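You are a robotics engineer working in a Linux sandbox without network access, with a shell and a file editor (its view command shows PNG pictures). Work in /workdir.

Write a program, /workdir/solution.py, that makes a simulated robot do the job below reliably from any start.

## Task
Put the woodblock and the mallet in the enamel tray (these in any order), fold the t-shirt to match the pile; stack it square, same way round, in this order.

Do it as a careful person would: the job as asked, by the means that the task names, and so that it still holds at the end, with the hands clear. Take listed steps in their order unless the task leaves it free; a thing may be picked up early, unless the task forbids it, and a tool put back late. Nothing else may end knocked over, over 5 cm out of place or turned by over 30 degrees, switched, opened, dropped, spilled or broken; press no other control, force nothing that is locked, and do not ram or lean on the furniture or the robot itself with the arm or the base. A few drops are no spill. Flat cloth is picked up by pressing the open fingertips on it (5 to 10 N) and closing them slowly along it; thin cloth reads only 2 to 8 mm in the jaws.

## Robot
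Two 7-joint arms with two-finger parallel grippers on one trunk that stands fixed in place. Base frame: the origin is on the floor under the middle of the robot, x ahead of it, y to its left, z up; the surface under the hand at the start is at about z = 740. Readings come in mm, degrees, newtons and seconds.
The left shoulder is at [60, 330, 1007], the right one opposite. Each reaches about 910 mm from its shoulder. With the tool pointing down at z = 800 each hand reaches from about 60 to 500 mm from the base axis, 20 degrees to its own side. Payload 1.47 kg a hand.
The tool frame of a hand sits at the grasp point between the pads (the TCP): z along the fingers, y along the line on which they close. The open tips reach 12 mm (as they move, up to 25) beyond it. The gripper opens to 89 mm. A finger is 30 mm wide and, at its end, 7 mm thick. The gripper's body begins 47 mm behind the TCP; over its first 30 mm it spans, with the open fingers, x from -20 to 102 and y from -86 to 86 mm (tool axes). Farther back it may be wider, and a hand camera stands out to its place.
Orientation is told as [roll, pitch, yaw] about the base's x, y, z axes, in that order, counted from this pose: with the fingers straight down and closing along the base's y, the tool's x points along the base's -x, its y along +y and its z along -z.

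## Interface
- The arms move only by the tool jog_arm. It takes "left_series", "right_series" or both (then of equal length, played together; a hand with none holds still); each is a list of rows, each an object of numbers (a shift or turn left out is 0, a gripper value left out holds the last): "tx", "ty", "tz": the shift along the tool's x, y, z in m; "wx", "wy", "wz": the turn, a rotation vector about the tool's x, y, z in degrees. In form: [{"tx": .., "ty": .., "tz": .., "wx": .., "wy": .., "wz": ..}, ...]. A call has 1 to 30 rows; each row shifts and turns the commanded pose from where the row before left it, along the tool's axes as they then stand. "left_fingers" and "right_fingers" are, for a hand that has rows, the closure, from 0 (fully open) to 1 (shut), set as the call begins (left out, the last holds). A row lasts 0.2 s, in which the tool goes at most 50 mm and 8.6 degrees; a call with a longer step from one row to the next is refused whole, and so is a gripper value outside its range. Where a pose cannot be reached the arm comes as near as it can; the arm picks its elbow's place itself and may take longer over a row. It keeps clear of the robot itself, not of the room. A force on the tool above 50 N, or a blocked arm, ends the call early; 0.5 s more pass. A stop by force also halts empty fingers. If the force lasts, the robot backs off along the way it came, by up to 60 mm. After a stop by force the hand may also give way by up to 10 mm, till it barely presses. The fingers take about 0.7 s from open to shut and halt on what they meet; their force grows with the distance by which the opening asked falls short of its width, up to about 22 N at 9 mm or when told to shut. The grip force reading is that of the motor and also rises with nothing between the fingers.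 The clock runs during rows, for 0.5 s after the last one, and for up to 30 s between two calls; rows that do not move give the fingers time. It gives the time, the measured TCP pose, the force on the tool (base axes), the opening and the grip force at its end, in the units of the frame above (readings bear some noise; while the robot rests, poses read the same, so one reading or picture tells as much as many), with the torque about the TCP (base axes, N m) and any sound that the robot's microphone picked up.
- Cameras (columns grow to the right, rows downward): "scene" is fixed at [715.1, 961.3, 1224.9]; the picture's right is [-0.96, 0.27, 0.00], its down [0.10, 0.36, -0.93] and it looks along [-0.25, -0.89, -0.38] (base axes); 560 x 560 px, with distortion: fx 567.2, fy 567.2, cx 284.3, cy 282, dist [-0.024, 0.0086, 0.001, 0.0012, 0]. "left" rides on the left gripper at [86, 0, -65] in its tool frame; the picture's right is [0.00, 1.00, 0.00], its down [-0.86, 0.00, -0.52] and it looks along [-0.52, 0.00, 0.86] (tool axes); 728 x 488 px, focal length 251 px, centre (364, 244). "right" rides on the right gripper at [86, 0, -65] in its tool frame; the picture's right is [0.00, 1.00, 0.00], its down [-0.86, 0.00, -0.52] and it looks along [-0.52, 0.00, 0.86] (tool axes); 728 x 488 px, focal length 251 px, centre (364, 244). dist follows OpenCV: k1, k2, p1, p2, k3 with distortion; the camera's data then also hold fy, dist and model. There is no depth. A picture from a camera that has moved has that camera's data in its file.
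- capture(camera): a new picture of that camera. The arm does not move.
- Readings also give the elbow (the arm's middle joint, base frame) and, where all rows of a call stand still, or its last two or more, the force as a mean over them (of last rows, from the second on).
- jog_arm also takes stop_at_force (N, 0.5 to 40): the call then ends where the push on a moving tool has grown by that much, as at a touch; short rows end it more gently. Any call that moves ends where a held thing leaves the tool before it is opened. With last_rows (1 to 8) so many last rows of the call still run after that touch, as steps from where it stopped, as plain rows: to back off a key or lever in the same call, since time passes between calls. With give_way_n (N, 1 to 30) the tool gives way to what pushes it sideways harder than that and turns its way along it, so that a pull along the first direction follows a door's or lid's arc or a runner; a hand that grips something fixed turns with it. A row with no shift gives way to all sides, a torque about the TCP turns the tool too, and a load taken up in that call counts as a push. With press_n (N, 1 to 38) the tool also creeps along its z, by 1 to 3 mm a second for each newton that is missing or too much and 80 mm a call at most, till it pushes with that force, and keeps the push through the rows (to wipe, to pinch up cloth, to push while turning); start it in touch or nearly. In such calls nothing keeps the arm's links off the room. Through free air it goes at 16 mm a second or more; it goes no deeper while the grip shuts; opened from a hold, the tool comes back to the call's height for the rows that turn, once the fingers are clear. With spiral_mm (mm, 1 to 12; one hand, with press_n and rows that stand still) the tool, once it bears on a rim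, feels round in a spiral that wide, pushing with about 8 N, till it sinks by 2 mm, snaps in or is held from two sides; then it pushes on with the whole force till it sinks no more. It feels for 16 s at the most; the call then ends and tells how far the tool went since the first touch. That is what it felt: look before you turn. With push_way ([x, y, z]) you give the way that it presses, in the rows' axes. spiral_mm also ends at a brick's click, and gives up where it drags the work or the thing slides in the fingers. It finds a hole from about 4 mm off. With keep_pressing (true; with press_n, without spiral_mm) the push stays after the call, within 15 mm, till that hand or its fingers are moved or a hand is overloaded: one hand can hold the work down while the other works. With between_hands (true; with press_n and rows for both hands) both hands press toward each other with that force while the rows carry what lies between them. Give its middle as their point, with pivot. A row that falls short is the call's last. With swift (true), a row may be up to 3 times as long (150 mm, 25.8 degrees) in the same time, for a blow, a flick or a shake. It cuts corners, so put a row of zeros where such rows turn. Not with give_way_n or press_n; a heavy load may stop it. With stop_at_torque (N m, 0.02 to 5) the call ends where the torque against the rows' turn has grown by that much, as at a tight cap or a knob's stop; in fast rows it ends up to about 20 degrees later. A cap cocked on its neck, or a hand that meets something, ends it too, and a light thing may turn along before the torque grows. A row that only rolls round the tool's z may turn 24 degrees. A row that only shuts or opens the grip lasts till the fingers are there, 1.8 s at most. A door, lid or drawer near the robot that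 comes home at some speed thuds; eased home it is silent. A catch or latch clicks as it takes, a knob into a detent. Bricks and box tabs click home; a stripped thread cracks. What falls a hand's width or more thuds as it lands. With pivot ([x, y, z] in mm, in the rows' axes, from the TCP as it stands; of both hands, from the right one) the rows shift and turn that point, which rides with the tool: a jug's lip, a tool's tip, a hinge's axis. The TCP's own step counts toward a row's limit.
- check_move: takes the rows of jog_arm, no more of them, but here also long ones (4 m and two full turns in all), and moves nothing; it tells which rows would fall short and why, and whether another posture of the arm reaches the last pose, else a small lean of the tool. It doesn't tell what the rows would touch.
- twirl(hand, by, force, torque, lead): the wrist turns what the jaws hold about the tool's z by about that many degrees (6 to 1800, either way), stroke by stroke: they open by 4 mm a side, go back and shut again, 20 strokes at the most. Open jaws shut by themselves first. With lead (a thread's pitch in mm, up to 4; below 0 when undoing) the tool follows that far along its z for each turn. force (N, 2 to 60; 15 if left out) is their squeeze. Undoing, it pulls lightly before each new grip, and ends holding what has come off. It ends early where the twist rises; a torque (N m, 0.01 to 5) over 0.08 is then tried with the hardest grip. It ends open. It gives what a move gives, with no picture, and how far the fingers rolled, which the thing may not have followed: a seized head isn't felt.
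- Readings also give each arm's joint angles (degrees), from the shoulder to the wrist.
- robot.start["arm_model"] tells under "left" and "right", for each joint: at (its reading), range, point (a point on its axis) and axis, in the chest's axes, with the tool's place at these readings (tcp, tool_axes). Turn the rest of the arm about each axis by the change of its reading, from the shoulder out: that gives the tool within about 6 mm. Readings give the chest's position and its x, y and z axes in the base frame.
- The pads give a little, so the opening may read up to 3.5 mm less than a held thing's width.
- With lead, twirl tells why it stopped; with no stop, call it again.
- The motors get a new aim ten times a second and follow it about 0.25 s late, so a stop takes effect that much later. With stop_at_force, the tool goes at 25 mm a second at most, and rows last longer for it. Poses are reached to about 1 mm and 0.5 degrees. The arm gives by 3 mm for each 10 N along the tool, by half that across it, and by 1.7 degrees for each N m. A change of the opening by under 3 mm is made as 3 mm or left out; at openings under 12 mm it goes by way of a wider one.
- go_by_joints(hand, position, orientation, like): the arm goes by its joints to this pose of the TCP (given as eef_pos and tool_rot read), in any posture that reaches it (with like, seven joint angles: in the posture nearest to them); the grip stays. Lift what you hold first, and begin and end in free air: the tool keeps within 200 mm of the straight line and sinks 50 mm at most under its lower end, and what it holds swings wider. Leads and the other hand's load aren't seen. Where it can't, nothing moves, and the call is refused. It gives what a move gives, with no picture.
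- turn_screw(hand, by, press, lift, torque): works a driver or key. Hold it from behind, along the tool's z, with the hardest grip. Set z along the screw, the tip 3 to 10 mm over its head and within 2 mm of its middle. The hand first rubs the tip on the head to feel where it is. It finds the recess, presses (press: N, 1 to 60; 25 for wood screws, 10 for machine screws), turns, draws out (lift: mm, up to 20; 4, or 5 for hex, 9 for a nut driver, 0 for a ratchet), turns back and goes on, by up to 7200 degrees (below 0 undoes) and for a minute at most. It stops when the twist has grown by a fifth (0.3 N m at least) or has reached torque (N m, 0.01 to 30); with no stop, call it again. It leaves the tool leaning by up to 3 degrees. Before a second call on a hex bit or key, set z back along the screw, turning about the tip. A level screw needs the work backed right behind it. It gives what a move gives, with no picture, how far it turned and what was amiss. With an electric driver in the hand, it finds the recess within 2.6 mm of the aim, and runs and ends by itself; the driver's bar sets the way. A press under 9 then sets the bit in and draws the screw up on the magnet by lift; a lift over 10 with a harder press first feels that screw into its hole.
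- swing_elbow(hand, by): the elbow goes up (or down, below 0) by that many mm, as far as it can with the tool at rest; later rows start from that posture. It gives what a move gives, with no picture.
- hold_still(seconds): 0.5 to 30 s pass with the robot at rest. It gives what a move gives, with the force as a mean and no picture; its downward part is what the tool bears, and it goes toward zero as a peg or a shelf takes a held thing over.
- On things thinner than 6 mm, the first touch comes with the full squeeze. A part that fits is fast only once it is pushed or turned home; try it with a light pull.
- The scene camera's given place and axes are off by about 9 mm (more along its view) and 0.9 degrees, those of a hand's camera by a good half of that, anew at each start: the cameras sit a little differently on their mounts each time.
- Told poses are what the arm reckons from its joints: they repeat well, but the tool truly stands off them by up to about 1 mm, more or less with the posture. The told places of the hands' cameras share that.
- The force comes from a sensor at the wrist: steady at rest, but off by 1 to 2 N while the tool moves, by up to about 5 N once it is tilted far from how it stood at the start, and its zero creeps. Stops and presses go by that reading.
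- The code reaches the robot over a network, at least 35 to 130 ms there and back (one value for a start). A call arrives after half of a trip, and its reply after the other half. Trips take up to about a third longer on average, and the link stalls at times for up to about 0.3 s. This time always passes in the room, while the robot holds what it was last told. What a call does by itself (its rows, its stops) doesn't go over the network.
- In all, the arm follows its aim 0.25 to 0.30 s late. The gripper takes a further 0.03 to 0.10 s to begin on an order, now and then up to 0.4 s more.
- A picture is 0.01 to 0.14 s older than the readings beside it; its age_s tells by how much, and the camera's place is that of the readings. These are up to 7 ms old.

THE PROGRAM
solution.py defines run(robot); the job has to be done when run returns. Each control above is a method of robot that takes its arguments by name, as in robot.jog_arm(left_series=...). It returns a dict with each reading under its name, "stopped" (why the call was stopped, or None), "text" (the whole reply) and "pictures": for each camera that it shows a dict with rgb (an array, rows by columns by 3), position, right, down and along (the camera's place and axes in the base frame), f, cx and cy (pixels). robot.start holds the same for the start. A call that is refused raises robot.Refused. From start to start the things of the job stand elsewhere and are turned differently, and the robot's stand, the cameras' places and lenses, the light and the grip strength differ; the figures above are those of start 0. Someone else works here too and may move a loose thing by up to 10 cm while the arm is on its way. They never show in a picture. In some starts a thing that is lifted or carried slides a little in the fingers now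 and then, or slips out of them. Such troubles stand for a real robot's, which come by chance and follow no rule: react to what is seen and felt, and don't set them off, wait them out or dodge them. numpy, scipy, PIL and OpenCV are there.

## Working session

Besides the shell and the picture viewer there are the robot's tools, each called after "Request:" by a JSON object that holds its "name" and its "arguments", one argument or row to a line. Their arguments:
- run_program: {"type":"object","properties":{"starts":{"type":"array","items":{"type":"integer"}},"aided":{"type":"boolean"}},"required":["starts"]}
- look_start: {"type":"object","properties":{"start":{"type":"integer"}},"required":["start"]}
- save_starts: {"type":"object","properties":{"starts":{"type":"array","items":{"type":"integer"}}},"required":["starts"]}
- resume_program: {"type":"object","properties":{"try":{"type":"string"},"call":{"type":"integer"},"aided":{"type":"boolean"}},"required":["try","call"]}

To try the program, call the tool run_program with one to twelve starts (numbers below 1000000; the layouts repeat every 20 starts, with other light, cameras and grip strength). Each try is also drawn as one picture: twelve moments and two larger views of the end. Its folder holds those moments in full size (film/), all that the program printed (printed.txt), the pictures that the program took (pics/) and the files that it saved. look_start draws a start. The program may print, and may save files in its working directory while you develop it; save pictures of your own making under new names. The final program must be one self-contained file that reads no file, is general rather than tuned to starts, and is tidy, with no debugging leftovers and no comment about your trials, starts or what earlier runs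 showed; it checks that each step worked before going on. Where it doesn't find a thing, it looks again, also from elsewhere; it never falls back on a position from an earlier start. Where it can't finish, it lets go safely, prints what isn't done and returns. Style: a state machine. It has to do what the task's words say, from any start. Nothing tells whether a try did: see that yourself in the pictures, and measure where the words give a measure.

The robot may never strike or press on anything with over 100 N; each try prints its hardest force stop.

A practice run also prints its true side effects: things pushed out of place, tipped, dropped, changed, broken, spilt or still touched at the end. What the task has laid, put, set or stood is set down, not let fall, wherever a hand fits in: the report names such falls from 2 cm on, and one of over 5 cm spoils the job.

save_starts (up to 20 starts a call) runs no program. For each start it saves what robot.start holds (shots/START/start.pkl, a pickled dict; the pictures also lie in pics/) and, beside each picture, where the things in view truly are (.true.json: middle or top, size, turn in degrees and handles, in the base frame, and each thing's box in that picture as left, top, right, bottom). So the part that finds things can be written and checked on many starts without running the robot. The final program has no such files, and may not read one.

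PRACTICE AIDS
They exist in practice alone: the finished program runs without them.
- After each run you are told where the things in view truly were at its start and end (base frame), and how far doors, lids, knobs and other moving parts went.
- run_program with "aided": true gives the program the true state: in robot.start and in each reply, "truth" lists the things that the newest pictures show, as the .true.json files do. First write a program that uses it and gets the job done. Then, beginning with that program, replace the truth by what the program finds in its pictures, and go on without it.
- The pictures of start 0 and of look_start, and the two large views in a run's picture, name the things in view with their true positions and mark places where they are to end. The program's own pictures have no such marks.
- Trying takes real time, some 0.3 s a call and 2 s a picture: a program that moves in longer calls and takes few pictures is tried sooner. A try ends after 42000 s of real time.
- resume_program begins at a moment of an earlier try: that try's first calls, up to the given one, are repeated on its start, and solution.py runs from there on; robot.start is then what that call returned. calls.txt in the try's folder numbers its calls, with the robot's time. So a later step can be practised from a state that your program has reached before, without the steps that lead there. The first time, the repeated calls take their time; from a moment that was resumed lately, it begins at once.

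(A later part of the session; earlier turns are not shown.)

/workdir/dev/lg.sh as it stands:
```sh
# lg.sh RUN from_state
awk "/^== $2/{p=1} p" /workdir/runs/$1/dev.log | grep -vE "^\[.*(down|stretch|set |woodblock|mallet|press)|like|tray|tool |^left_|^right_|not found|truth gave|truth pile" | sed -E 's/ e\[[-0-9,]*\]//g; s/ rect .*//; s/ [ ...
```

View /tmp/seq.png

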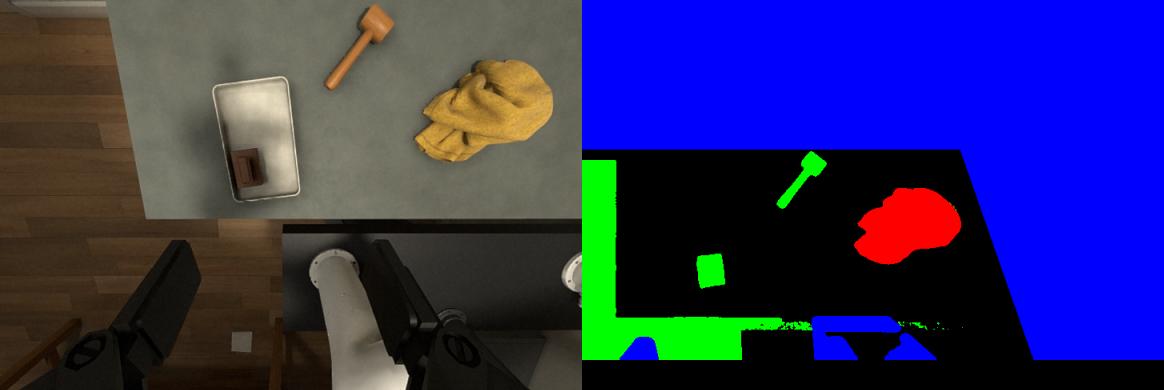

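Request:
{"name": "run_program", "arguments": {
  "starts": [60,61,63,64,65,66,67,68,69,72,75,77],
  "aided": true
}}

```text
start 60: the program ran to its end; ended at 306 s after 178 calls; force stops 0; side effects: none; picture: runs/010_start60/film.png
truly, at the start (base frame, mm): woodblock middle [381.0, 151.0, 765.0], turned -57.0 degrees; tray top [502.0, 377.0, 744.0], turned -100.0 degrees; mallet middle [620.0, 209.0, 760.0], turned -90.0 degrees; yellow t-shirt middle [538.0, -93.0, 771.0], its own corners (two of the hem, then the upper outer ends) [[615.0, -86.0, 741.0], [543.0, -96.0, 741.0], [487.0, 8.0, 741.0], [592.0, -168.0, 741.0]], the middle of its top edge [453.0, -69.0, 745.0], 21% lying open; folded yellow t-shirt middle [540.0, -437.0, 771.0], turned -81.0 degrees; enamel tray middle [502.0, 377.0, 752.0], turned -100.0 degrees; folded yellow t-shirt middle [552.0, -426.0, 750.0], turned -83.0 degrees
truly, at the end (base frame, mm): woodblock middle [461.0, 417.0, 769.0], turned -100.0 degrees; tray top [502.0, 377.0, 744.0], turned -100.0 degrees; mallet middle [493.0, 347.0, 764.0], turned -99.0 degrees; yellow t-shirt middle [530.0, -440.0, 796.0], its own corners (two of the hem, then the upper outer ends) [[597.0, -371.0, 791.0], [579.0, -486.0, 791.0], [553.0, -464.0, 793.0], [513.0, -395.0, 801.0]], the middle of its top edge [639.0, -412.0, 783.0], 28% lying open; folded yellow t-shirt middle [540.0, -437.0, 771.0], turned -81.0 degrees; folded yellow t-shirt middle [552.0, -426.0, 750.0], turned -83.0 degrees; enamel tray middle [502.0, 377.0, 752.0], turned -100.0 degrees; washing tub middle [867.0, -413.0, 782.0], turned -60.0 degrees

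start 61: the program ran to its end; ended at 297 s after 176 calls; force stops 0; side effects: none; picture: runs/010_start61/film.png
truly, at the start (base frame, mm): woodblock middle [318.0, 261.0, 765.0], turned -63.0 degrees; tray top [473.0, 467.0, 744.0], turned -68.0 degrees; mallet middle [529.0, 252.0, 760.0], turned 118.0 degrees; yellow t-shirt middle [488.0, 7.0, 771.0], its own corners (two of the hem, then the upper outer ends) [[565.0, 14.0, 741.0], [493.0, 4.0, 741.0], [437.0, 108.0, 741.0], [542.0, -68.0, 741.0]], the middle of its top edge [403.0, 31.0, 745.0], 21% lying open; enamel tray middle [473.0, 467.0, 752.0], turned -68.0 degrees; folded yellow t-shirt middle [439.0, -394.0, 771.0], turned -97.0 degrees; folded yellow t-shirt middle [449.0, -398.0, 750.0], turned -99.0 degrees
truly, at the end (base frame, mm): woodblock middle [415.0, 481.0, 769.0], turned -68.0 degrees; tray top [473.0, 467.0, 744.0], turned -68.0 degrees; mallet middle [483.0, 442.0, 764.0], turned 112.0 degrees; yellow t-shirt middle [424.0, -392.0, 796.0], its own corners (two of the hem, then the upper outer ends) [[490.0, -360.0, 789.0], [468.0, -435.0, 790.0], [439.0, -414.0, 787.0], [426.0, -341.0, 803.0]], the middle of its top edge [545.0, -393.0, 783.0], 30% lying open; folded yellow t-shirt middle [439.0, -394.0, 771.0], turned -97.0 degrees; folded yellow t-shirt middle [449.0, -398.0, 750.0], turned -99.0 degrees; enamel tray middle [473.0, 467.0, 752.0], turned -68.0 degrees

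start 63: the program ran to its end; ended at 327 s after 203 calls; force stops 0; side effects: none; picture: runs/010_start63/film.png
truly, at the start (base frame, mm): woodblock middle [322.0, 293.0, 765.0], turned 92.0 degrees; tray top [477.0, 525.0, 744.0], turned -90.0 degrees; mallet middle [475.0, 303.0, 760.0], turned 133.0 degrees; yellow t-shirt middle [488.0, 57.0, 771.0], its own corners (two of the hem, then the upper outer ends) [[565.0, 64.0, 741.0], [493.0, 54.0, 741.0], [437.0, 158.0, 741.0], [542.0, -18.0, 741.0]], the middle of its top edge [403.0, 81.0, 745.0], 21% lying open; folded yellow t-shirt middle [463.0, -288.0, 771.0], turned -80.0 degrees; folded yellow t-shirt middle [474.0, -276.0, 750.0], turned -83.0 degrees; enamel tray middle [477.0, 525.0, 752.0], turned -90.0 degrees
truly, at the end (base frame, mm): woodblock middle [428.0, 559.0, 769.0], turned 90.0 degrees; tray top [477.0, 525.0, 744.0], turned -90.0 degrees; mallet middle [476.0, 494.0, 764.0], turned 89.0 degrees; yellow t-shirt middle [452.0, -292.0, 795.0], its own corners (two of the hem, then the upper outer ends) [[520.0, -247.0, 791.0], [504.0, -350.0, 809.0], [489.0, -314.0, 790.0], [440.0, -253.0, 799.0]], the middle of its top edge [565.0, -266.0, 783.0], 29% lying open; folded yellow t-shirt middle [463.0, -288.0, 771.0], turned -80.0 degrees; folded yellow t-shirt middle [474.0, -276.0, 750.0], turned -83.0 degrees; enamel tray middle [477.0, 525.0, 752.0], turned -90.0 degrees; washing tub middle [791.0, -254.0, 782.0], turned -115.0 degrees

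start 64: the program ran to its end; ended at 272 s after 167 calls; force stops 0; side effects: none; picture: runs/010_start64/film.png
truly, at the start (base frame, mm): woodblock middle [441.0, 156.0, 765.0], turned -122.0 degrees; tray top [479.0, 340.0, 744.0], turned -73.0 degrees; mallet middle [636.0, 159.0, 760.0], turned 67.0 degrees; yellow t-shirt middle [542.0, -67.0, 771.0], its own corners (two of the hem, then the upper outer ends) [[465.0, -74.0, 741.0], [537.0, -64.0, 741.0], [593.0, -168.0, 741.0], [488.0, 8.0, 741.0]], the middle of its top edge [627.0, -91.0, 745.0], 20% lying open; enamel tray middle [479.0, 340.0, 752.0], turned -73.0 degrees
truly, at the end (base frame, mm): woodblock middle [426.0, 356.0, 769.0], turned -74.0 degrees; tray top [479.0, 340.0, 744.0], turned -73.0 degrees; mallet middle [489.0, 307.0, 764.0], turned 105.0 degrees; yellow t-shirt middle [473.0, -464.0, 796.0], its own corners (two of the hem, then the upper outer ends) [[531.0, -378.0, 797.0], [522.0, -517.0, 787.0], [486.0, -542.0, 811.0], [501.0, -437.0, 787.0]], the middle of its top edge [596.0, -458.0, 783.0], 29% lying open; folded yellow t-shirt middle [489.0, -463.0, 771.0], turned -94.0 degrees; folded yellow t-shirt middle [499.0, -463.0, 750.0], turned -96.0 degrees; enamel tray middle [479.0, 340.0, 752.0], turned -73.0 degrees; washing tub middle [807.0, -397.0, 782.0], turned -81.0 degrees

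start 65: the program ran to its end; ended at 328 s after 193 calls; force stops 0; side effects: none; picture: runs/010_start65/film.png
truly, at the start (base frame, mm): woodblock middle [327.0, 236.0, 765.0], turned -157.0 degrees; tray top [365.0, 470.0, 744.0], turned -101.0 degrees; mallet middle [525.0, 239.0, 760.0], turned 74.0 degrees; yellow t-shirt middle [442.0, 33.0, 771.0], its own corners (two of the hem, then the upper outer ends) [[365.0, 26.0, 741.0], [437.0, 36.0, 741.0], [493.0, -68.0, 741.0], [388.0, 109.0, 741.0]], the middle of its top edge [527.0, 9.0, 745.0], 20% lying open; folded yellow t-shirt middle [364.0, -358.0, 771.0], turned -87.0 degrees; folded yellow t-shirt middle [375.0, -352.0, 750.0], turned -90.0 degrees; washing tub middle [674.0, -334.0, 782.0], turned -93.0 degrees; enamel tray middle [365.0, 470.0, 752.0], turned -101.0 degrees
truly, at the end (base frame, mm): woodblock middle [327.0, 511.0, 769.0], turned -102.0 degrees; mallet middle [358.0, 438.0, 764.0], turned 78.0 degrees; yellow t-shirt middle [353.0, -360.0, 796.0], its own corners (two of the hem, then the upper outer ends) [[413.0, -333.0, 790.0], [406.0, -392.0, 789.0], [368.0, -437.0, 802.0], [376.0, -353.0, 786.0]], the middle of its top edge [468.0, -352.0, 783.0], 29% lying open; folded yellow t-shirt middle [364.0, -358.0, 771.0], turned -87.0 degrees; folded yellow t-shirt middle [375.0, -352.0, 750.0], turned -90.0 degrees; enamel tray middle [365.0, 470.0, 752.0], turned -101.0 degrees; washing tub middle [674.0, -334.0, 782.0], turned -93.0 degrees

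start 66: the program ran to its end; ended at 306 s after 177 calls; force stops 0; side effects: none; picture: runs/010_start66/film.png
truly, at the start (base frame, mm): woodblock middle [328.0, 285.0, 765.0], turned -99.0 degrees; tray top [376.0, 508.0, 744.0], turned -83.0 degrees; mallet middle [545.0, 320.0, 760.0], turned -128.0 degrees; yellow t-shirt middle [438.0, 57.0, 771.0], its own corners (two of the hem, then the upper outer ends) [[515.0, 64.0, 741.0], [443.0, 54.0, 741.0], [387.0, 158.0, 741.0], [492.0, -18.0, 741.0]], the middle of its top edge [353.0, 81.0, 745.0], 21% lying open; folded yellow t-shirt middle [400.0, -361.0, 771.0], turned -91.0 degrees; folded yellow t-shirt middle [410.0, -359.0, 750.0], turned -93.0 degrees; washing tub middle [750.0, -315.0, 782.0], turned -74.0 degrees
truly, at the end (base frame, mm): woodblock middle [326.0, 535.0, 769.0], turned -82.0 degrees; tray top [376.0, 508.0, 744.0], turned -83.0 degrees; mallet middle [380.0, 478.0, 764.0], turned -82.0 degrees; yellow t-shirt middle [395.0, -360.0, 794.0], its own corners (two of the hem, then the upper outer ends) [[470.0, -318.0, 791.0], [438.0, -412.0, 791.0], [428.0, -423.0, 795.0], [423.0, -290.0, 790.0]], the middle of its top edge [496.0, -352.0, 783.0], 30% lying open; folded yellow t-shirt middle [400.0, -361.0, 771.0], turned -91.0 degrees; folded yellow t-shirt middle [410.0, -359.0, 750.0], turned -93.0 degrees; enamel tray middle [376.0, 508.0, 752.0], turned -83.0 degrees

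start 67: the program ran to its end; ended at 314 s after 177 calls; force stops 0; side effects: none; picture: runs/010_start67/film.png
truly, at the start (base frame, mm): woodblock middle [339.0, 265.0, 765.0], turned -19.0 degrees; tray top [425.0, 469.0, 744.0], turned -107.0 degrees; mallet middle [466.0, 239.0, 760.0], turned 30.0 degrees; yellow t-shirt middle [438.0, 7.0, 771.0], its own corners (two of the hem, then the upper outer ends) [[515.0, 14.0, 741.0], [443.0, 4.0, 741.0], [387.0, 108.0, 741.0], [492.0, -68.0, 741.0]], the middle of its top edge [353.0, 31.0, 745.0], 21% lying open; folded yellow t-shirt middle [456.0, -321.0, 771.0], turned -89.0 degrees; folded yellow t-shirt middle [466.0, -318.0, 750.0], turned -92.0 degrees; washing tub middle [741.0, -299.0, 782.0], turned -94.0 degrees; enamel tray middle [425.0, 469.0, 752.0], turned -107.0 degrees
truly, at the end (base frame, mm): woodblock middle [394.0, 506.0, 769.0], turned -106.0 degrees; tray top [425.0, 469.0, 744.0], turned -107.0 degrees; mallet middle [411.0, 435.0, 764.0], turned 71.0 degrees; yellow t-shirt middle [445.0, -324.0, 796.0], its own corners (two of the hem, then the upper outer ends) [[509.0, -265.0, 791.0], [488.0, -386.0, 803.0], [466.0, -340.0, 791.0], [462.0, -289.0, 794.0]], the middle of its top edge [565.0, -325.0, 783.0], 28% lying open; folded yellow t-shirt middle [456.0, -321.0, 771.0], turned -89.0 degrees; folded yellow t-shirt middle [466.0, -318.0, 750.0], turned -92.0 degrees; enamel tray middle [425.0, 469.0, 752.0], turned -107.0 degrees; washing tub middle [741.0, -299.0, 782.0], turned -94.0 degrees

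start 68: the program ran to its end; ended at 321 s after 190 calls; force stops 0; side effects: none; picture: runs/010_start68/film.png
truly, at the start (base frame, mm): woodblock middle [301.0, 141.0, 765.0], turned 91.0 degrees; tray top [420.0, 337.0, 744.0], turned -92.0 degrees; mallet middle [512.0, 154.0, 760.0], turned 127.0 degrees; yellow t-shirt middle [442.0, -67.0, 771.0], its own corners (two of the hem, then the upper outer ends) [[365.0, -74.0, 741.0], [437.0, -64.0, 741.0], [493.0, -168.0, 741.0], [388.0, 9.0, 741.0]], the middle of its top edge [527.0, -91.0, 745.0], 20% lying open; enamel tray middle [420.0, 337.0, 752.0], turned -92.0 degrees; folded yellow t-shirt middle [393.0, -419.0, 771.0], turned -84.0 degrees; folded yellow t-shirt middle [405.0, -411.0, 750.0], turned -87.0 degrees
truly, at the end (base frame, mm): woodblock middle [374.0, 373.0, 769.0], turned 88.0 degrees; tray top [420.0, 337.0, 744.0], turned -92.0 degrees; mallet middle [416.0, 307.0, 764.0], turned 88.0 degrees; yellow t-shirt middle [379.0, -420.0, 796.0], its own corners (two of the hem, then the upper outer ends) [[436.0, -383.0, 793.0], [434.0, -441.0, 789.0], [407.0, -436.0, 795.0], [390.0, -395.0, 790.0]], the middle of its top edge [494.0, -404.0, 783.0], 28% lying open; folded yellow t-shirt middle [393.0, -419.0, 771.0], turned -84.0 degrees; folded yellow t-shirt middle [405.0, -411.0, 750.0], turned -87.0 degrees; enamel tray middle [420.0, 337.0, 752.0], turned -92.0 degrees; washing tub middle [722.0, -396.0, 782.0], turned -70.0 degrees

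start 69: the program ran to its end; ended at 313 s after 177 calls; force stops 0; side effects: none; picture: runs/010_start69/film.png
truly, at the start (base frame, mm): woodblock middle [404.0, 242.0, 765.0], turned -31.0 degrees; tray top [482.0, 417.0, 744.0], turned -104.0 degrees; mallet middle [573.0, 207.0, 760.0], turned -58.0 degrees; yellow t-shirt middle [538.0, -43.0, 771.0], its own corners (two of the hem, then the upper outer ends) [[615.0, -36.0, 741.0], [543.0, -46.0, 741.0], [487.0, 58.0, 741.0], [592.0, -118.0, 741.0]], the middle of its top edge [453.0, -19.0, 745.0], 21% lying open; enamel tray middle [482.0, 417.0, 752.0], turned -104.0 degrees; folded yellow t-shirt middle [470.0, -435.0, 771.0], turned -89.0 degrees; folded yellow t-shirt middle [480.0, -431.0, 750.0], turned -91.0 degrees
truly, at the end (base frame, mm): woodblock middle [444.0, 462.0, 769.0], turned -104.0 degrees; tray top [482.0, 417.0, 744.0], turned -104.0 degrees; mallet middle [474.0, 391.0, 764.0], turned -103.0 degrees; yellow t-shirt middle [456.0, -432.0, 795.0], its own corners (two of the hem, then the upper outer ends) [[524.0, -404.0, 791.0], [485.0, -498.0, 807.0], [482.0, -475.0, 787.0], [481.0, -396.0, 792.0]], the middle of its top edge [570.0, -419.0, 783.0], 30% lying open; folded yellow t-shirt middle [470.0, -435.0, 771.0], turned -89.0 degrees; folded yellow t-shirt middle [480.0, -431.0, 750.0], turned -91.0 degrees; enamel tray middle [482.0, 417.0, 752.0], turned -104.0 degrees; washing tub middle [825.0, -345.0, 782.0], turned -98.0 degrees

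start 72: the program ran to its end; ended at 295 s after 179 calls; force stops 0; side effects: none; picture: runs/010_start72/film.png
truly, at the start (base frame, mm): woodblock middle [403.0, 308.0, 765.0], turned -31.0 degrees; tray top [443.0, 528.0, 744.0], turned -89.0 degrees; mallet middle [623.0, 343.0, 760.0], turned 107.0 degrees; yellow t-shirt middle [488.0, 57.0, 771.0], its own corners (two of the hem, then the upper outer ends) [[565.0, 64.0, 741.0], [493.0, 54.0, 741.0], [437.0, 158.0, 741.0], [542.0, -18.0, 741.0]], the middle of its top edge [403.0, 81.0, 745.0], 21% lying open; folded yellow t-shirt middle [430.0, -260.0, 771.0], turned -85.0 degrees; folded yellow t-shirt middle [442.0, -252.0, 750.0], turned -87.0 degrees; enamel tray middle [443.0, 528.0, 752.0], turned -89.0 degrees
truly, at the end (base frame, mm): woodblock middle [396.0, 559.0, 769.0], turned -90.0 degrees; mallet middle [442.0, 496.0, 764.0], turned 91.0 degrees; yellow t-shirt middle [415.0, -268.0, 796.0], its own corners (two of the hem, then the upper outer ends) [[468.0, -232.0, 789.0], [464.0, -286.0, 790.0], [449.0, -295.0, 795.0], [412.0, -232.0, 795.0]], the middle of its top edge [536.0, -248.0, 783.0], 28% lying open; folded yellow t-shirt middle [430.0, -260.0, 771.0], turned -85.0 degrees; folded yellow t-shirt middle [442.0, -252.0, 750.0], turned -87.0 degrees; enamel tray middle [443.0, 528.0, 752.0], turned -89.0 degrees

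start 75: the program ran to its end; ended at 287 s after 165 calls; force stops 0; side effects: none; picture: runs/010_start75/film.png
truly, at the start (base frame, mm): woodblock middle [320.0, 288.0, 765.0], turned 24.0 degrees; tray top [451.0, 459.0, 744.0], turned -76.0 degrees; mallet middle [486.0, 243.0, 760.0], turned 136.0 degrees; yellow t-shirt middle [492.0, 33.0, 771.0], its own corners (two of the hem, then the upper outer ends) [[415.0, 26.0, 741.0], [487.0, 36.0, 741.0], [543.0, -68.0, 741.0], [438.0, 108.0, 741.0]], the middle of its top edge [577.0, 9.0, 745.0], 20% lying open; folded yellow t-shirt middle [425.0, -362.0, 771.0], turned -67.0 degrees; folded yellow t-shirt middle [433.0, -354.0, 750.0], turned -70.0 degrees; enamel tray middle [451.0, 459.0, 752.0], turned -76.0 degrees
truly, at the end (base frame, mm): woodblock middle [398.0, 478.0, 769.0], turned 104.0 degrees; tray top [451.0, 459.0, 744.0], turned -76.0 degrees; mallet middle [462.0, 429.0, 764.0], turned 103.0 degrees; yellow t-shirt middle [417.0, -379.0, 797.0], its own corners (two of the hem, then the upper outer ends) [[448.0, -338.0, 789.0], [465.0, -422.0, 814.0], [466.0, -414.0, 804.0], [428.0, -344.0, 790.0]], the middle of its top edge [527.0, -330.0, 783.0], 27% lying open; folded yellow t-shirt middle [425.0, -362.0, 771.0], turned -67.0 degrees; folded yellow t-shirt middle [433.0, -354.0, 750.0], turned -70.0 degrees; enamel tray middle [451.0, 459.0, 752.0], turned -76.0 degrees; washing tub middle [763.0, -301.0, 782.0], turned -118.0 degrees

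start 77: the program ran to its end; ended at 317 s after 187 calls; force stops 0; side effects: none; picture: runs/010_start77/film.png
truly, at the start (base frame, mm): woodblock middle [343.0, 291.0, 765.0], turned -105.0 degrees; tray top [414.0, 461.0, 744.0], turned -95.0 degrees; mallet middle [494.0, 291.0, 760.0], turned 103.0 degrees; yellow t-shirt middle [488.0, 7.0, 771.0], its own corners (two of the hem, then the upper outer ends) [[565.0, 14.0, 741.0], [493.0, 4.0, 741.0], [437.0, 108.0, 741.0], [542.0, -68.0, 741.0]], the middle of its top edge [403.0, 31.0, 745.0], 21% lying open; enamel tray middle [414.0, 461.0, 752.0], turned -95.0 degrees; folded yellow t-shirt middle [426.0, -373.0, 771.0], turned -74.0 degrees; folded yellow t-shirt middle [436.0, -361.0, 750.0], turned -76.0 degrees
truly, at the end (base frame, mm): woodblock middle [370.0, 497.0, 769.0], turned -94.0 degrees; tray top [414.0, 461.0, 744.0], turned -95.0 degrees; mallet middle [410.0, 431.0, 764.0], turned 83.0 degrees; yellow t-shirt middle [416.0, -378.0, 794.0], its own corners (two of the hem, then the upper outer ends) [[471.0, -316.0, 790.0], [470.0, -479.0, 775.0], [442.0, -390.0, 786.0], [404.0, -352.0, 787.0]], the middle of its top edge [527.0, -341.0, 783.0], 30% lying open; folded yellow t-shirt middle [426.0, -373.0, 771.0], turned -74.0 degrees; folded yellow t-shirt middle [436.0, -361.0, 750.0], turned -76.0 degrees; enamel tray middle [414.0, 461.0, 752.0], turned -95.0 degrees; washing tub middle [754.0, -341.0, 782.0], turned -103.0 degrees
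```

```bash
cd /workdir; cp dev/job.py old/job_010.py; cp dev/vision.py old/vision_010.py; cp dev/motion.py old/motion_010.py
for s in 60 61 63 64 65 66 67 68 69 72 75 77; do echo "--- $s $(grep '^==' runs/010_start$s/dev.log | cut -c4- | tr '\n' ' ' | sed 's/check_//g; s/.*choose_lane//')"; grep -E "MISHAP|SHORT|REFUSED|   end|   stack|   packet|   half" runs/010_start$s/dev.log | cut -c1-170; grep "truth end" runs/010_start$s/dev.log | head -1 | sed 's/.* top/top/'; done; python3 dev/tags.py 010 60,61,63,64,65,66,67,68,69,72,75,77 end size=360 cols=4
```

```text
--- 60  inspect open_by_tips inspect lay_by_hem inspect fold_sleeve sides fold_corner sides fold_sleeve sides fold_corner sides fold_half packet turn_round packet stack stack 
   half top 431 edge 417 hem -7 middle -1 half 64 goal -3 hem_half 87 to 20
   packet [402.   6.] -175 L 226 fill 0.91 [[95,92,93,95,94,89,80],[-92,-93,-94,-94,-93,-90,-89]]
   packet [472.   5.] -10 L 229 fill 0.88 [[90,89,91,91,89,85,77],[-93,-92,-91,-90,-88,-83,-80]]
   stack top 115 level 47 middle 1 side 86 half 61 width 62
   end [-115.  123. -111.   99.] fill 0.88
top 825.0 rect [[423,-368],[458,-555],[659,-499],[622,-330]]
--- 61  inspect open_by_tips inspect lay_by_hem inspect fold_sleeve sides fold_corner sides fold_sleeve sides fold_corner sides fold_half packet turn_round packet stack stack 
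   half top 428 edge 412 hem -10 middle 2 half 70 goal -5 hem_half 89 to 17
   packet [365.  83.] -174 L 240 fill 0.86 [[99,98,97,96,95,90,84],[-96,-99,-99,-95,-95,-93,-89]]
   packet [447.  84.] -7 L 237 fill 0.86 [[93,95,93,94,92,88,83],[-97,-97,-97,-91,-90,-86,-82]]
   stack top 119 level 51 middle 1 side 88 half 63 width 62
   end [-113.  114. -101.   96.] fill 0.88
top 824.0 rect [[327,-484],[535,-487],[542,-309],[342,-287]]
--- 63  inspect open_by_tips inspect lay_by_hem inspect fold_sleeve sides fold_corner sides fold_sleeve sides fold_corner sides fold_half sides fold_corner sides fold_half packet turn_round packet stack stack 
   half top 430 edge 412 hem -8 middle -1 half 69 goal -0 hem_half 89 to 20
MISHAP too little cloth in the fingers
   half top 427 edge 407 hem -7 middle -3 half 71 goal -12 hem_half 89 to 19
   packet [384.  92.] -175 L 226 fill 0.91 [[96,95,95,97,96,90,92],[-97,-98,-96,-96,-95,-93,-89]]
   packet [450.  92.] -4 L 231 fill 0.90 [[95,93,95,95,94,90,90],[-96,-96,-96,-94,-92,-90,-86]]
   stack top 116 level 48 middle -0 side 90 half 65 width 62
   end [-112.  116. -107.   97.] fill 0.88
top 830.0 rect [[344,-216],[381,-412],[581,-357],[536,-176]]
--- 64  inspect open_by_tips inspect lay_by_hem inspect fold_sleeve sides fold_corner sides fold_sleeve sides fold_corner sides fold_half packet stack stack 
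   half top 428 edge 415 hem -3 middle -2 half 66 goal 6 hem_half 88 to 17
   packet [685. -45.] -2 L 222 fill 0.84 [[87,96,95,92,90,85,88],[-95,-94,-96,-93,-90,-85,-78]]
   stack top 111 level 43 middle -0 side 89 half 64 width 62
   end [-119.  122. -110.   96.] fill 0.88
top 825.0 rect [[380,-375],[381,-563],[595,-541],[583,-372]]
--- 65  inspect open_by_tips inspect lay_by_hem inspect fold_sleeve sides fold_corner sides fold_sleeve sides fold_corner sides fold_half packet stack stack 
   half top 424 edge 411 hem -11 middle -4 half 67 goal -8 hem_half 92 to 13
   packet [663.  93.] -1 L 234 fill 0.90 [[95,94,93,89,90,89,90],[-95,-94,-93,-93,-90,-87,-85]]
   stack top 117 level 49 middle 1 side 88 half 63 width 62
   end [-119.  121. -103.   96.] fill 0.88
top 823.0 rect [[252,-267],[259,-458],[474,-432],[458,-262]]
--- 66  inspect open_by_tips inspect lay_by_hem inspect fold_sleeve sides fold_corner sides fold_sleeve sides fold_corner sides fold_half packet turn_round packet stack stack 
   half top 429 edge 409 hem -4 middle 0 half 72 goal 5 hem_half 80 to 23
   packet [361.  76.] -178 L 226 fill 0.86 [[95,92,93,98,102,107,112],[-99,-98,-98,-97,-98,-99,-80]]
   packet [445.  78.] -7 L 228 fill 0.86 [[90,90,90,95,99,102,108],[-97,-97,-96,-93,-95,-94,-76]]
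   stack top 114 level 46 middle 3 side 98 half 67 width 74
   end [-117.  117. -110.  118.] fill 0.86
top 820.0 rect [[298,-263],[301,-458],[502,-449],[489,-238]]
--- 67  inspect open_by_tips inspect lay_by_hem inspect fold_sleeve sides fold_corner sides fold_sleeve sides fold_corner sides fold_half packet turn_round packet stack stack 
   half top 426 edge 415 hem -9 middle -5 half 59 goal -3 hem_half 91 to 15
   packet [369.  76.] -176 L 229 fill 0.89 [[85,91,92,92,92,91,71],[-92,-92,-94,-91,-89,-89,-89]]
   packet [440.  69.] -5 L 229 fill 0.89 [[83,88,91,92,90,89,72],[-94,-93,-92,-90,-87,-86,-83]]
   stack top 114 level 46 middle 2 side 88 half 63 width 62
   end [-123.  125. -112.   96.] fill 0.89
top 825.0 rect [[342,-245],[359,-422],[568,-404],[549,-233]]
--- 68  inspect open_by_tips inspect lay_by_hem inspect fold_sleeve sides fold_corner sides fold_sleeve sides fold_corner sides fold_half packet stack packet stack stack 
   half top 420 edge 408 hem -16 middle -5 half 69 goal -15 hem_half 84 to 9
   packet [663.   0.] 2 L 235 fill 0.89 [[95,93,92,91,92,89,85],[-96,-93,-92,-93,-90,-90,-93]]
   stack top 117 level 49 middle -0 side 89 half 64 width 62
MISHAP too little cloth in the fingers
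   packet [666.  -0.] 3 L 237 fill 0.87 [[94,93,90,90,89,87,88],[-96,-93,-91,-92,-89,-85,-89]]
   stack top 118 level 38 middle 0 side 88 half 60 width 68
   end [-118.  116. -101.   97.] fill 0.89
top 825.0 rect [[272,-340],[297,-528],[502,-495],[472,-312]]
--- 69  inspect open_by_tips inspect lay_by_hem inspect fold_sleeve sides fold_corner sides fold_sleeve sides fold_corner sides fold_half packet turn_round packet stack stack 
   half top 427 edge 414 hem -10 middle 1 half 65 goal 2 hem_half 89 to 16
   packet [393.  37.] 180 L 223 fill 0.88 [[94,94,94,98,100,106,108],[-96,-98,-98,-100,-98,-98,-90]]
   packet [479.  41.] 4 L 235 fill 0.87 [[91,93,95,99,103,106,110],[-96,-98,-100,-100,-99,-97,-91]]
   stack top 117 level 49 middle 4 side 102 half 71 width 74
   end [-112.  112. -102.  106.] fill 0.90
top 826.0 rect [[351,-345],[363,-536],[564,-523],[555,-319]]
--- 72  inspect open_by_tips inspect lay_by_hem inspect fold_sleeve sides fold_corner sides fold_sleeve sides fold_corner sides fold_half packet turn_round packet stack stack 
   half top 425 edge 411 hem -7 middle -3 half 64 goal -4 hem_half 89 to 14
   packet [358. 123.] -176 L 243 fill 0.87 [[92,94,92,91,89,87,81],[-94,-92,-92,-90,-88,-86,-85]]
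   packet [445. 121.] -9 L 242 fill 0.85 [[87,91,89,88,87,85,80],[-97,-94,-91,-89,-82,-79,-77]]
   stack top 121 level 53 middle 3 side 83 half 58 width 62
   end [-120.  118. -112.   88.] fill 0.86
top 824.0 rect [[307,-199],[342,-383],[549,-333],[520,-177]]
--- 75  inspect open_by_tips inspect lay_by_hem inspect fold_sleeve sides fold_corner sides fold_sleeve sides fold_corner sides fold_half packet stack stack 
   half top 418 edge 406 hem -15 middle -5 half 66 goal -3 hem_half 83 to 7
   packet [669.  94.] 0 L 240 fill 0.88 [[94,89,89,87,85,83,81],[-90,-89,-89,-85,-87,-79,-85]]
   stack top 120 level 52 middle 1 side 82 half 57 width 62
   end [-125.  125. -120.   90.] fill 0.87
top 828.0 rect [[287,-337],[371,-507],[556,-389],[480,-254]]
--- 77  inspect open_by_tips inspect lay_by_hem inspect fold_sleeve sides fold_corner sides fold_sleeve sides fold_corner sides fold_corner sides fold_half packet turn_round packet stack stack 
   half top 431 edge 415 hem -8 middle 1 half 63 goal 6 hem_half 98 to 20
   packet [376.  91.] -178 L 226 fill 0.85 [[96,99,100,99,95,94,81],[-92,-93,-92,-92,-109,-100,-79]]
   packet [449.  88.] -5 L 227 fill 0.82 [[93,98,100,98,97,95,82],[-92,-91,-89,-89,-114,-100,-75]]
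   stack top 113 level 45 middle -6 side 101 half 76 width 62
   end [-112.  117. -115.   95.] fill 0.85
top 819.0 rect [[296,-316],[354,-498],[553,-422],[500,-262]]
```

View /tmp/seq.png

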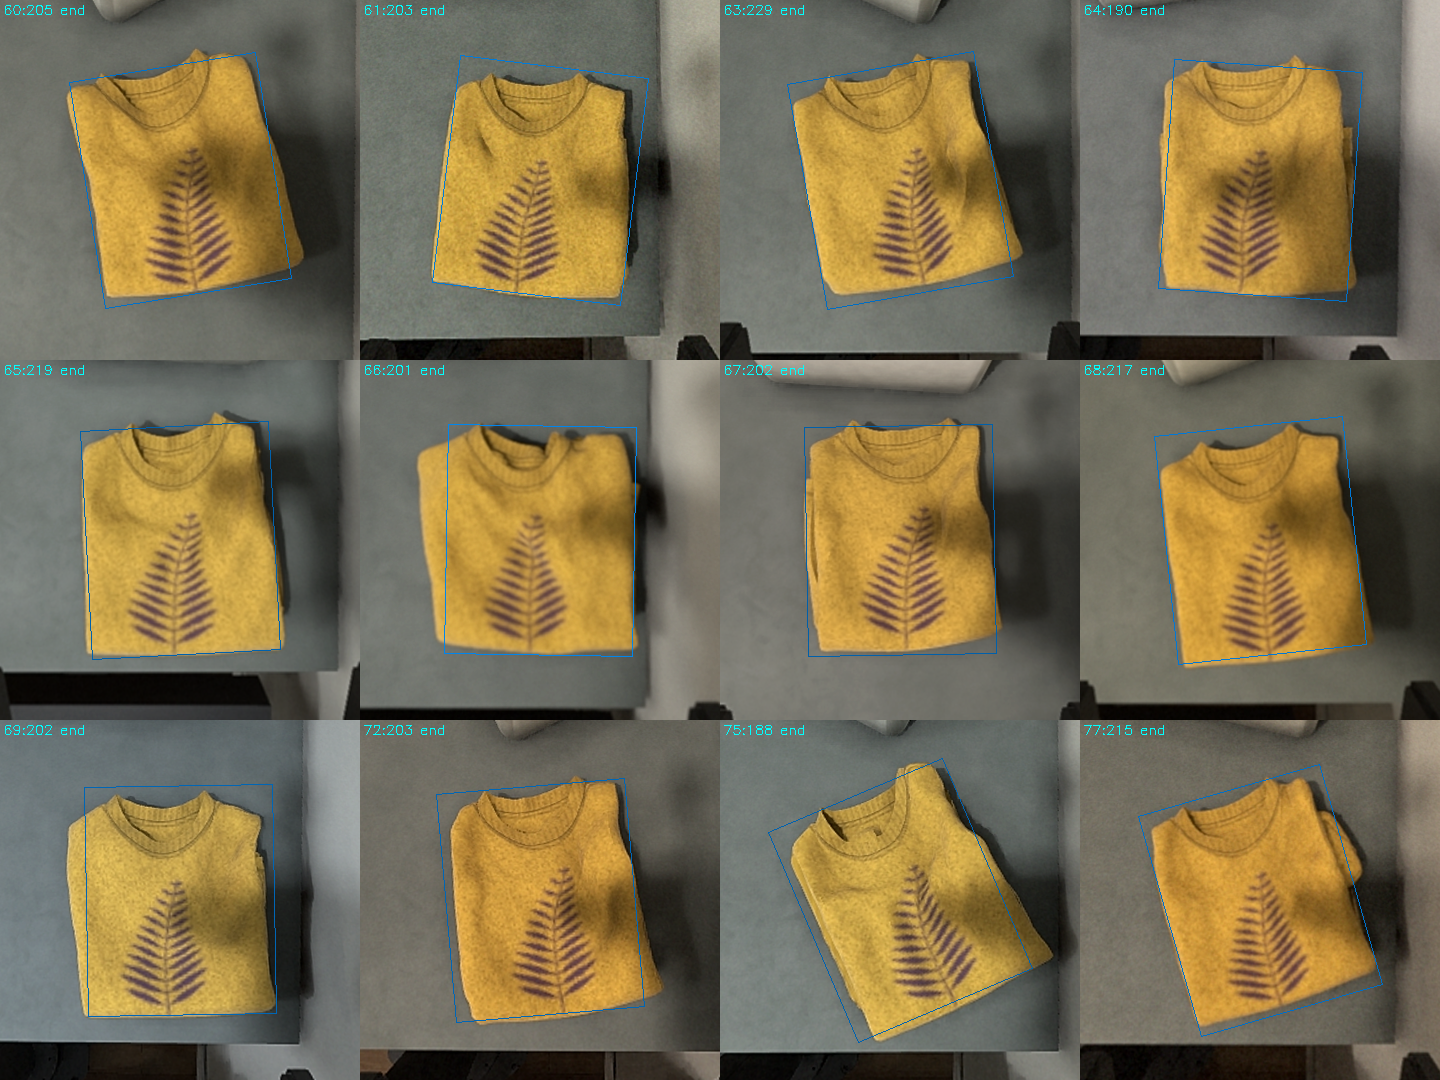

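```bash
cd /workdir; python3 dev/tags.py 010 66,69,75,77,63 inspect:-1,sides:0,sides:1,sides:2,sides:3,close:-1 size=250 span=540; cp /tmp/seq.png /tmp/a.png; python3 dev/tags.py 010 60,61,63,64,65,66,67,68,69,72,75,77 s.end size=300 cols=4
```

```text
(no output)
```

View /tmp/a.png

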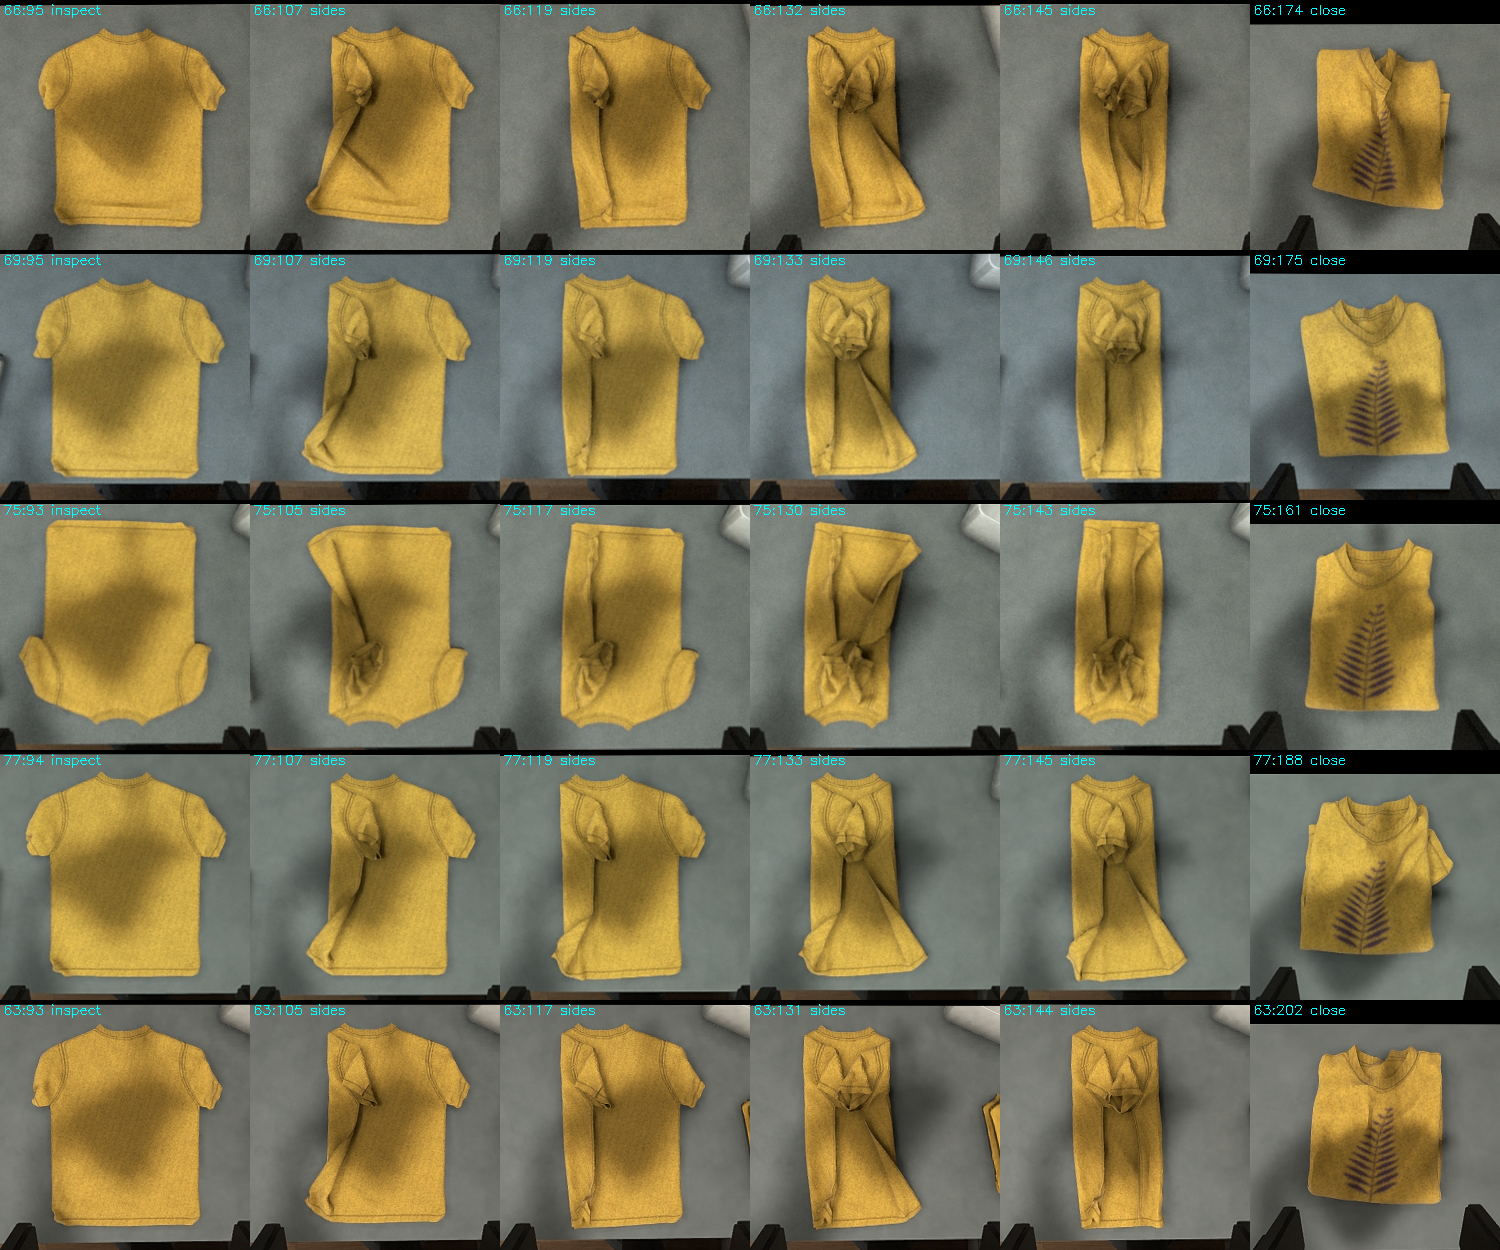

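View /tmp/seq.png

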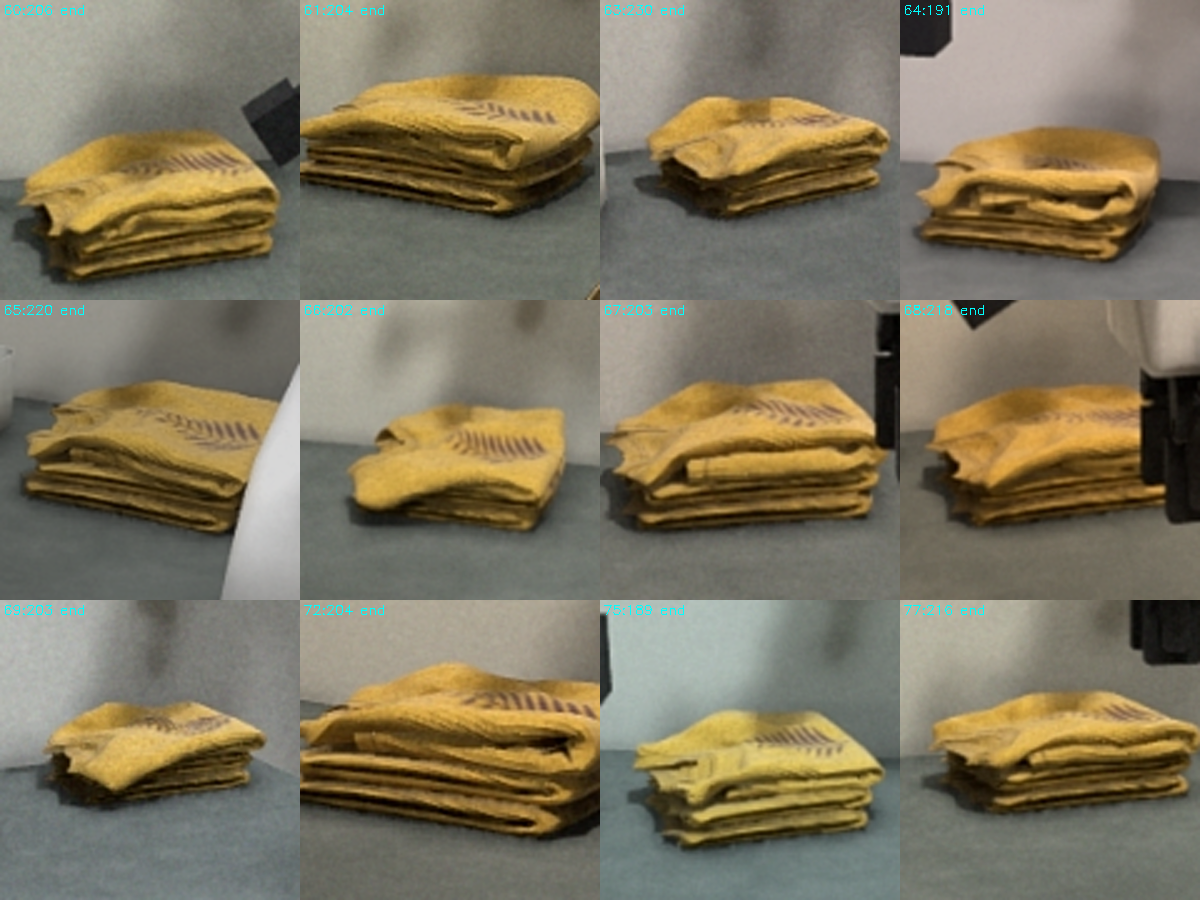

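```bash
cd /workdir; python3 dev/tags.py 010 66,69,61,60,72 sides:-1,s.half,close:0,close:-1,s.over,s.down size=250 span=540; cp /tmp/seq.png /tmp/a.png; for s in 66 69 77; do echo "-- $s"; sh dev/lg.sh 010_start$s fold_sleeve | grep -vE "pic |^== check" | awk '/^== turn_round/{exit} {print}' | cut -c1-190 | tail -$([ $s = 77 ] && echo 50 || echo 12); done
```

```text
-- 66
[ 2714|211.5] pinch     r:[338,-41,742,-178,0,0] F[0,1,7] w3.9
[ 2768|213.3] carry     r:[313,57,755,-178,0,0] F[0,-1,1] w2.3
[ 2831|215.5] release   r:[311,87,826,-178,0,0] F[0,-1,0] w33.5
   truth sides own [[290,63,759],[311,120,758],[584,150,757],[568,83,747],[701,94,742]] top 777.0
   frame True [288.  87.] 1.5 L 425 edges [[84,87,92,100,101,102,101,100,99,94],[-78,-75,-81,-84,-87,-88,-91,-94,-95,-96]]
== fold_half
   half top 429 edge 409 hem -4 middle 0 half 72 goal 5 hem_half 80 to 23
[ 3008|234.1] pinch     l:[680,170,745,272,1,-8] F[-1,0,5] w5.7 r:[684,27,745,-269,0,12] F[-1,-1,6] w2.1
[ 3170|237.9] carry     l:[309,164,768,272,0,-8] F[0,0,0] w5.7 r:[313,20,768,-268,0,8] F[0,0,1] w2.1
[ 3255|240.2] release   l:[268,163,838,272,-1,-7] F[0,0,0] w35.6 r:[272,18,838,-269,0,8] F[1,0,0] w35.9
   truth packet own [[296,41,754],[315,115,753],[326,125,753],[339,14,753],[276,59,749]] top 791.0
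   packet [361.  76.] -178 L 226 fill 0.86 [[95,92,93,98,102,107,112],[-99,-98,-98,-97,-98,-99,-80]]
-- 69
[ 3062|218.7] pinch     r:[372,-75,742,-180,0,0] F[-1,1,6] w6.1
[ 3111|220.5] carry     r:[346,6,756,-179,0,0] F[0,0,0] w3.5
[ 3143|223.3] release   r:[345,36,824,-179,0,0] F[0,0,0] w33.6
   truth sides own [[324,12,758],[359,120,762],[620,107,761],[609,44,756],[737,56,742]] top 780.0
   frame True [326.  52.] 0.4 L 423 edges [[89,93,96,98,100,99,97,95,95,88],[-87,-89,-90,-90,-88,-89,-87,-87,-88,-86]]
== fold_half
   half top 427 edge 414 hem -10 middle 1 half 65 goal 2 hem_half 89 to 16
[ 3310|240.6] pinch     l:[721,121,745,271,0,-8] F[-2,0,6] w4.8 r:[722,-8,750,-270,0,28] F[-1,0,5] w1.9
[ 3471|244.8] carry     l:[341,118,768,271,0,-8] F[0,0,1] w4.5 r:[342,-11,768,-270,0,8] F[0,0,0] w1.9
[ 3554|247.2] release   l:[301,119,837,271,0,-8] F[0,0,0] w35.5 r:[302,-12,838,-270,0,8] F[0,0,0] w35.8
   truth packet own [[328,13,751],[369,109,758],[366,76,745],[367,5,751],[287,25,735]] top 779.0
   packet [393.  37.] 180 L 223 fill 0.88 [[94,94,94,98,100,106,108],[-96,-98,-98,-100,-98,-98,-90]]
-- 77
== fold_sleeve
[ 1562|144.2] pinch     l:[599,296,744,180,0,0] F[-1,-1,7] w4.4
[ 1646|146.6] carry     l:[597,106,760,180,0,0] F[0,-1,0] w3.9
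[ 1704|148.6] release   l:[597,75,830,180,0,0] F[0,-1,0] w34.1
   truth sides own [[304,-55,746],[345,248,742],[598,130,763],[600,-80,741],[718,107,742]] top 771.0
   frame True [306.  99.] 1.0 L 424 edges [[125,137,106,95,92,90,85,84,85,85],[-159,-160,-160,-161,-164,-165,-221,-214,-183,-121]]
== fold_corner
[ 1819|158.3] pinch     l:[340,211,743,181,0,0] F[0,-1,7] w6.8
[ 1881|160.2] carry     l:[324,161,755,181,0,0] F[0,0,0] w6.5
[ 1935|162.2] release   l:[325,131,826,181,0,0] F[1,0,0] w34.3
   truth sides own [[299,-60,745],[332,209,742],[588,135,763],[597,-79,741],[710,114,742]] top 771.0
   frame True [296.  95.] 2.6 L 427 edges [[106,110,90,90,88,88,86,89,87,85],[-161,-158,-158,-160,-160,-162,-220,-216,-186,-125]]
== fold_sleeve
[ 2068|175.8] pinch     r:[591,-102,743,-177,0,0] F[0,2,6] w2.3
[ 2191|179.3] carry     r:[579,110,768,-178,0,0] F[0,0,0] w2.3
[ 2264|182.1] release   r:[578,139,837,-178,2,2] F[0,0,0] w33.5
   truth sides own [[325,-62,747],[332,209,742],[588,129,761],[581,96,770],[709,105,742]] top 776.0
   frame True [294.  84.] 2.6 L 427 edges [[115,123,101,101,99,95,93,92,90,88],[-138,-131,-105,-91,-89,-89,-89,-87,-87,-87]]
== fold_corner
[ 2549|200.3] pinch     l:[319,182,742,183,0,0] F[0,0,7] w6.8
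[ 2611|202.2] carry     l:[311,160,756,183,0,0] F[0,0,0] w6.5
[ 2664|204.2] release   l:[312,130,825,183,0,0] F[0,-1,0] w33.5
   truth sides own [[319,-59,747],[328,192,742],[583,132,761],[576,98,770],[705,107,742]] top 776.0
   frame True [291.  88.] 2.6 L 427 edges [[97,105,95,95,93,93,92,91,90,86],[-142,-129,-105,-93,-91,-91,-91,-89,-89,-87]]
== fold_corner
[ 2933|222.0] pinch     r:[332,-38,742,-177,0,0] F[0,1,6] w2.3
[ 2999|224.0] carry     r:[314,45,755,-177,0,0] F[0,0,0] w2.3
[ 3049|226.0] release   r:[313,74,825,-177,0,0] F[0,0,0] w34.3
   truth sides own [[295,49,750],[328,192,742],[582,131,761],[572,95,771],[704,107,742]] top 776.0
   frame True [290.  86.] 2.6 L 427 edges [[97,105,93,93,93,93,91,92,90,88],[-97,-93,-95,-95,-93,-91,-91,-89,-89,-85]]
== fold_half
   half top 431 edge 415 hem -8 middle 1 half 63 goal 6 hem_half 98 to 20
[ 3346|247.1] pinch     l:[687,168,745,273,0,-8] F[0,-2,6] w6.5 r:[693,43,749,-267,-1,22] F[0,1,6] w3.1
[ 3509|251.1] carry     l:[307,155,769,272,0,-8] F[-1,-1,0] w3.6 r:[312,30,769,-267,0,8] F[0,1,0] w2.9
[ 3588|253.5] release   l:[267,154,838,272,0,-7] F[0,-1,0] w35.6 r:[272,27,839,-267,0,8] F[0,0,0] w35.9
   truth packet own [[318,51,749],[347,196,742],[347,102,745],[379,67,745],[268,90,743]] top 778.0
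   packet [376.  91.] -178 L 226 fill 0.85 [[96,99,100,99,95,94,81],[-92,-93,-92,-92,-109,-100,-79]]
```

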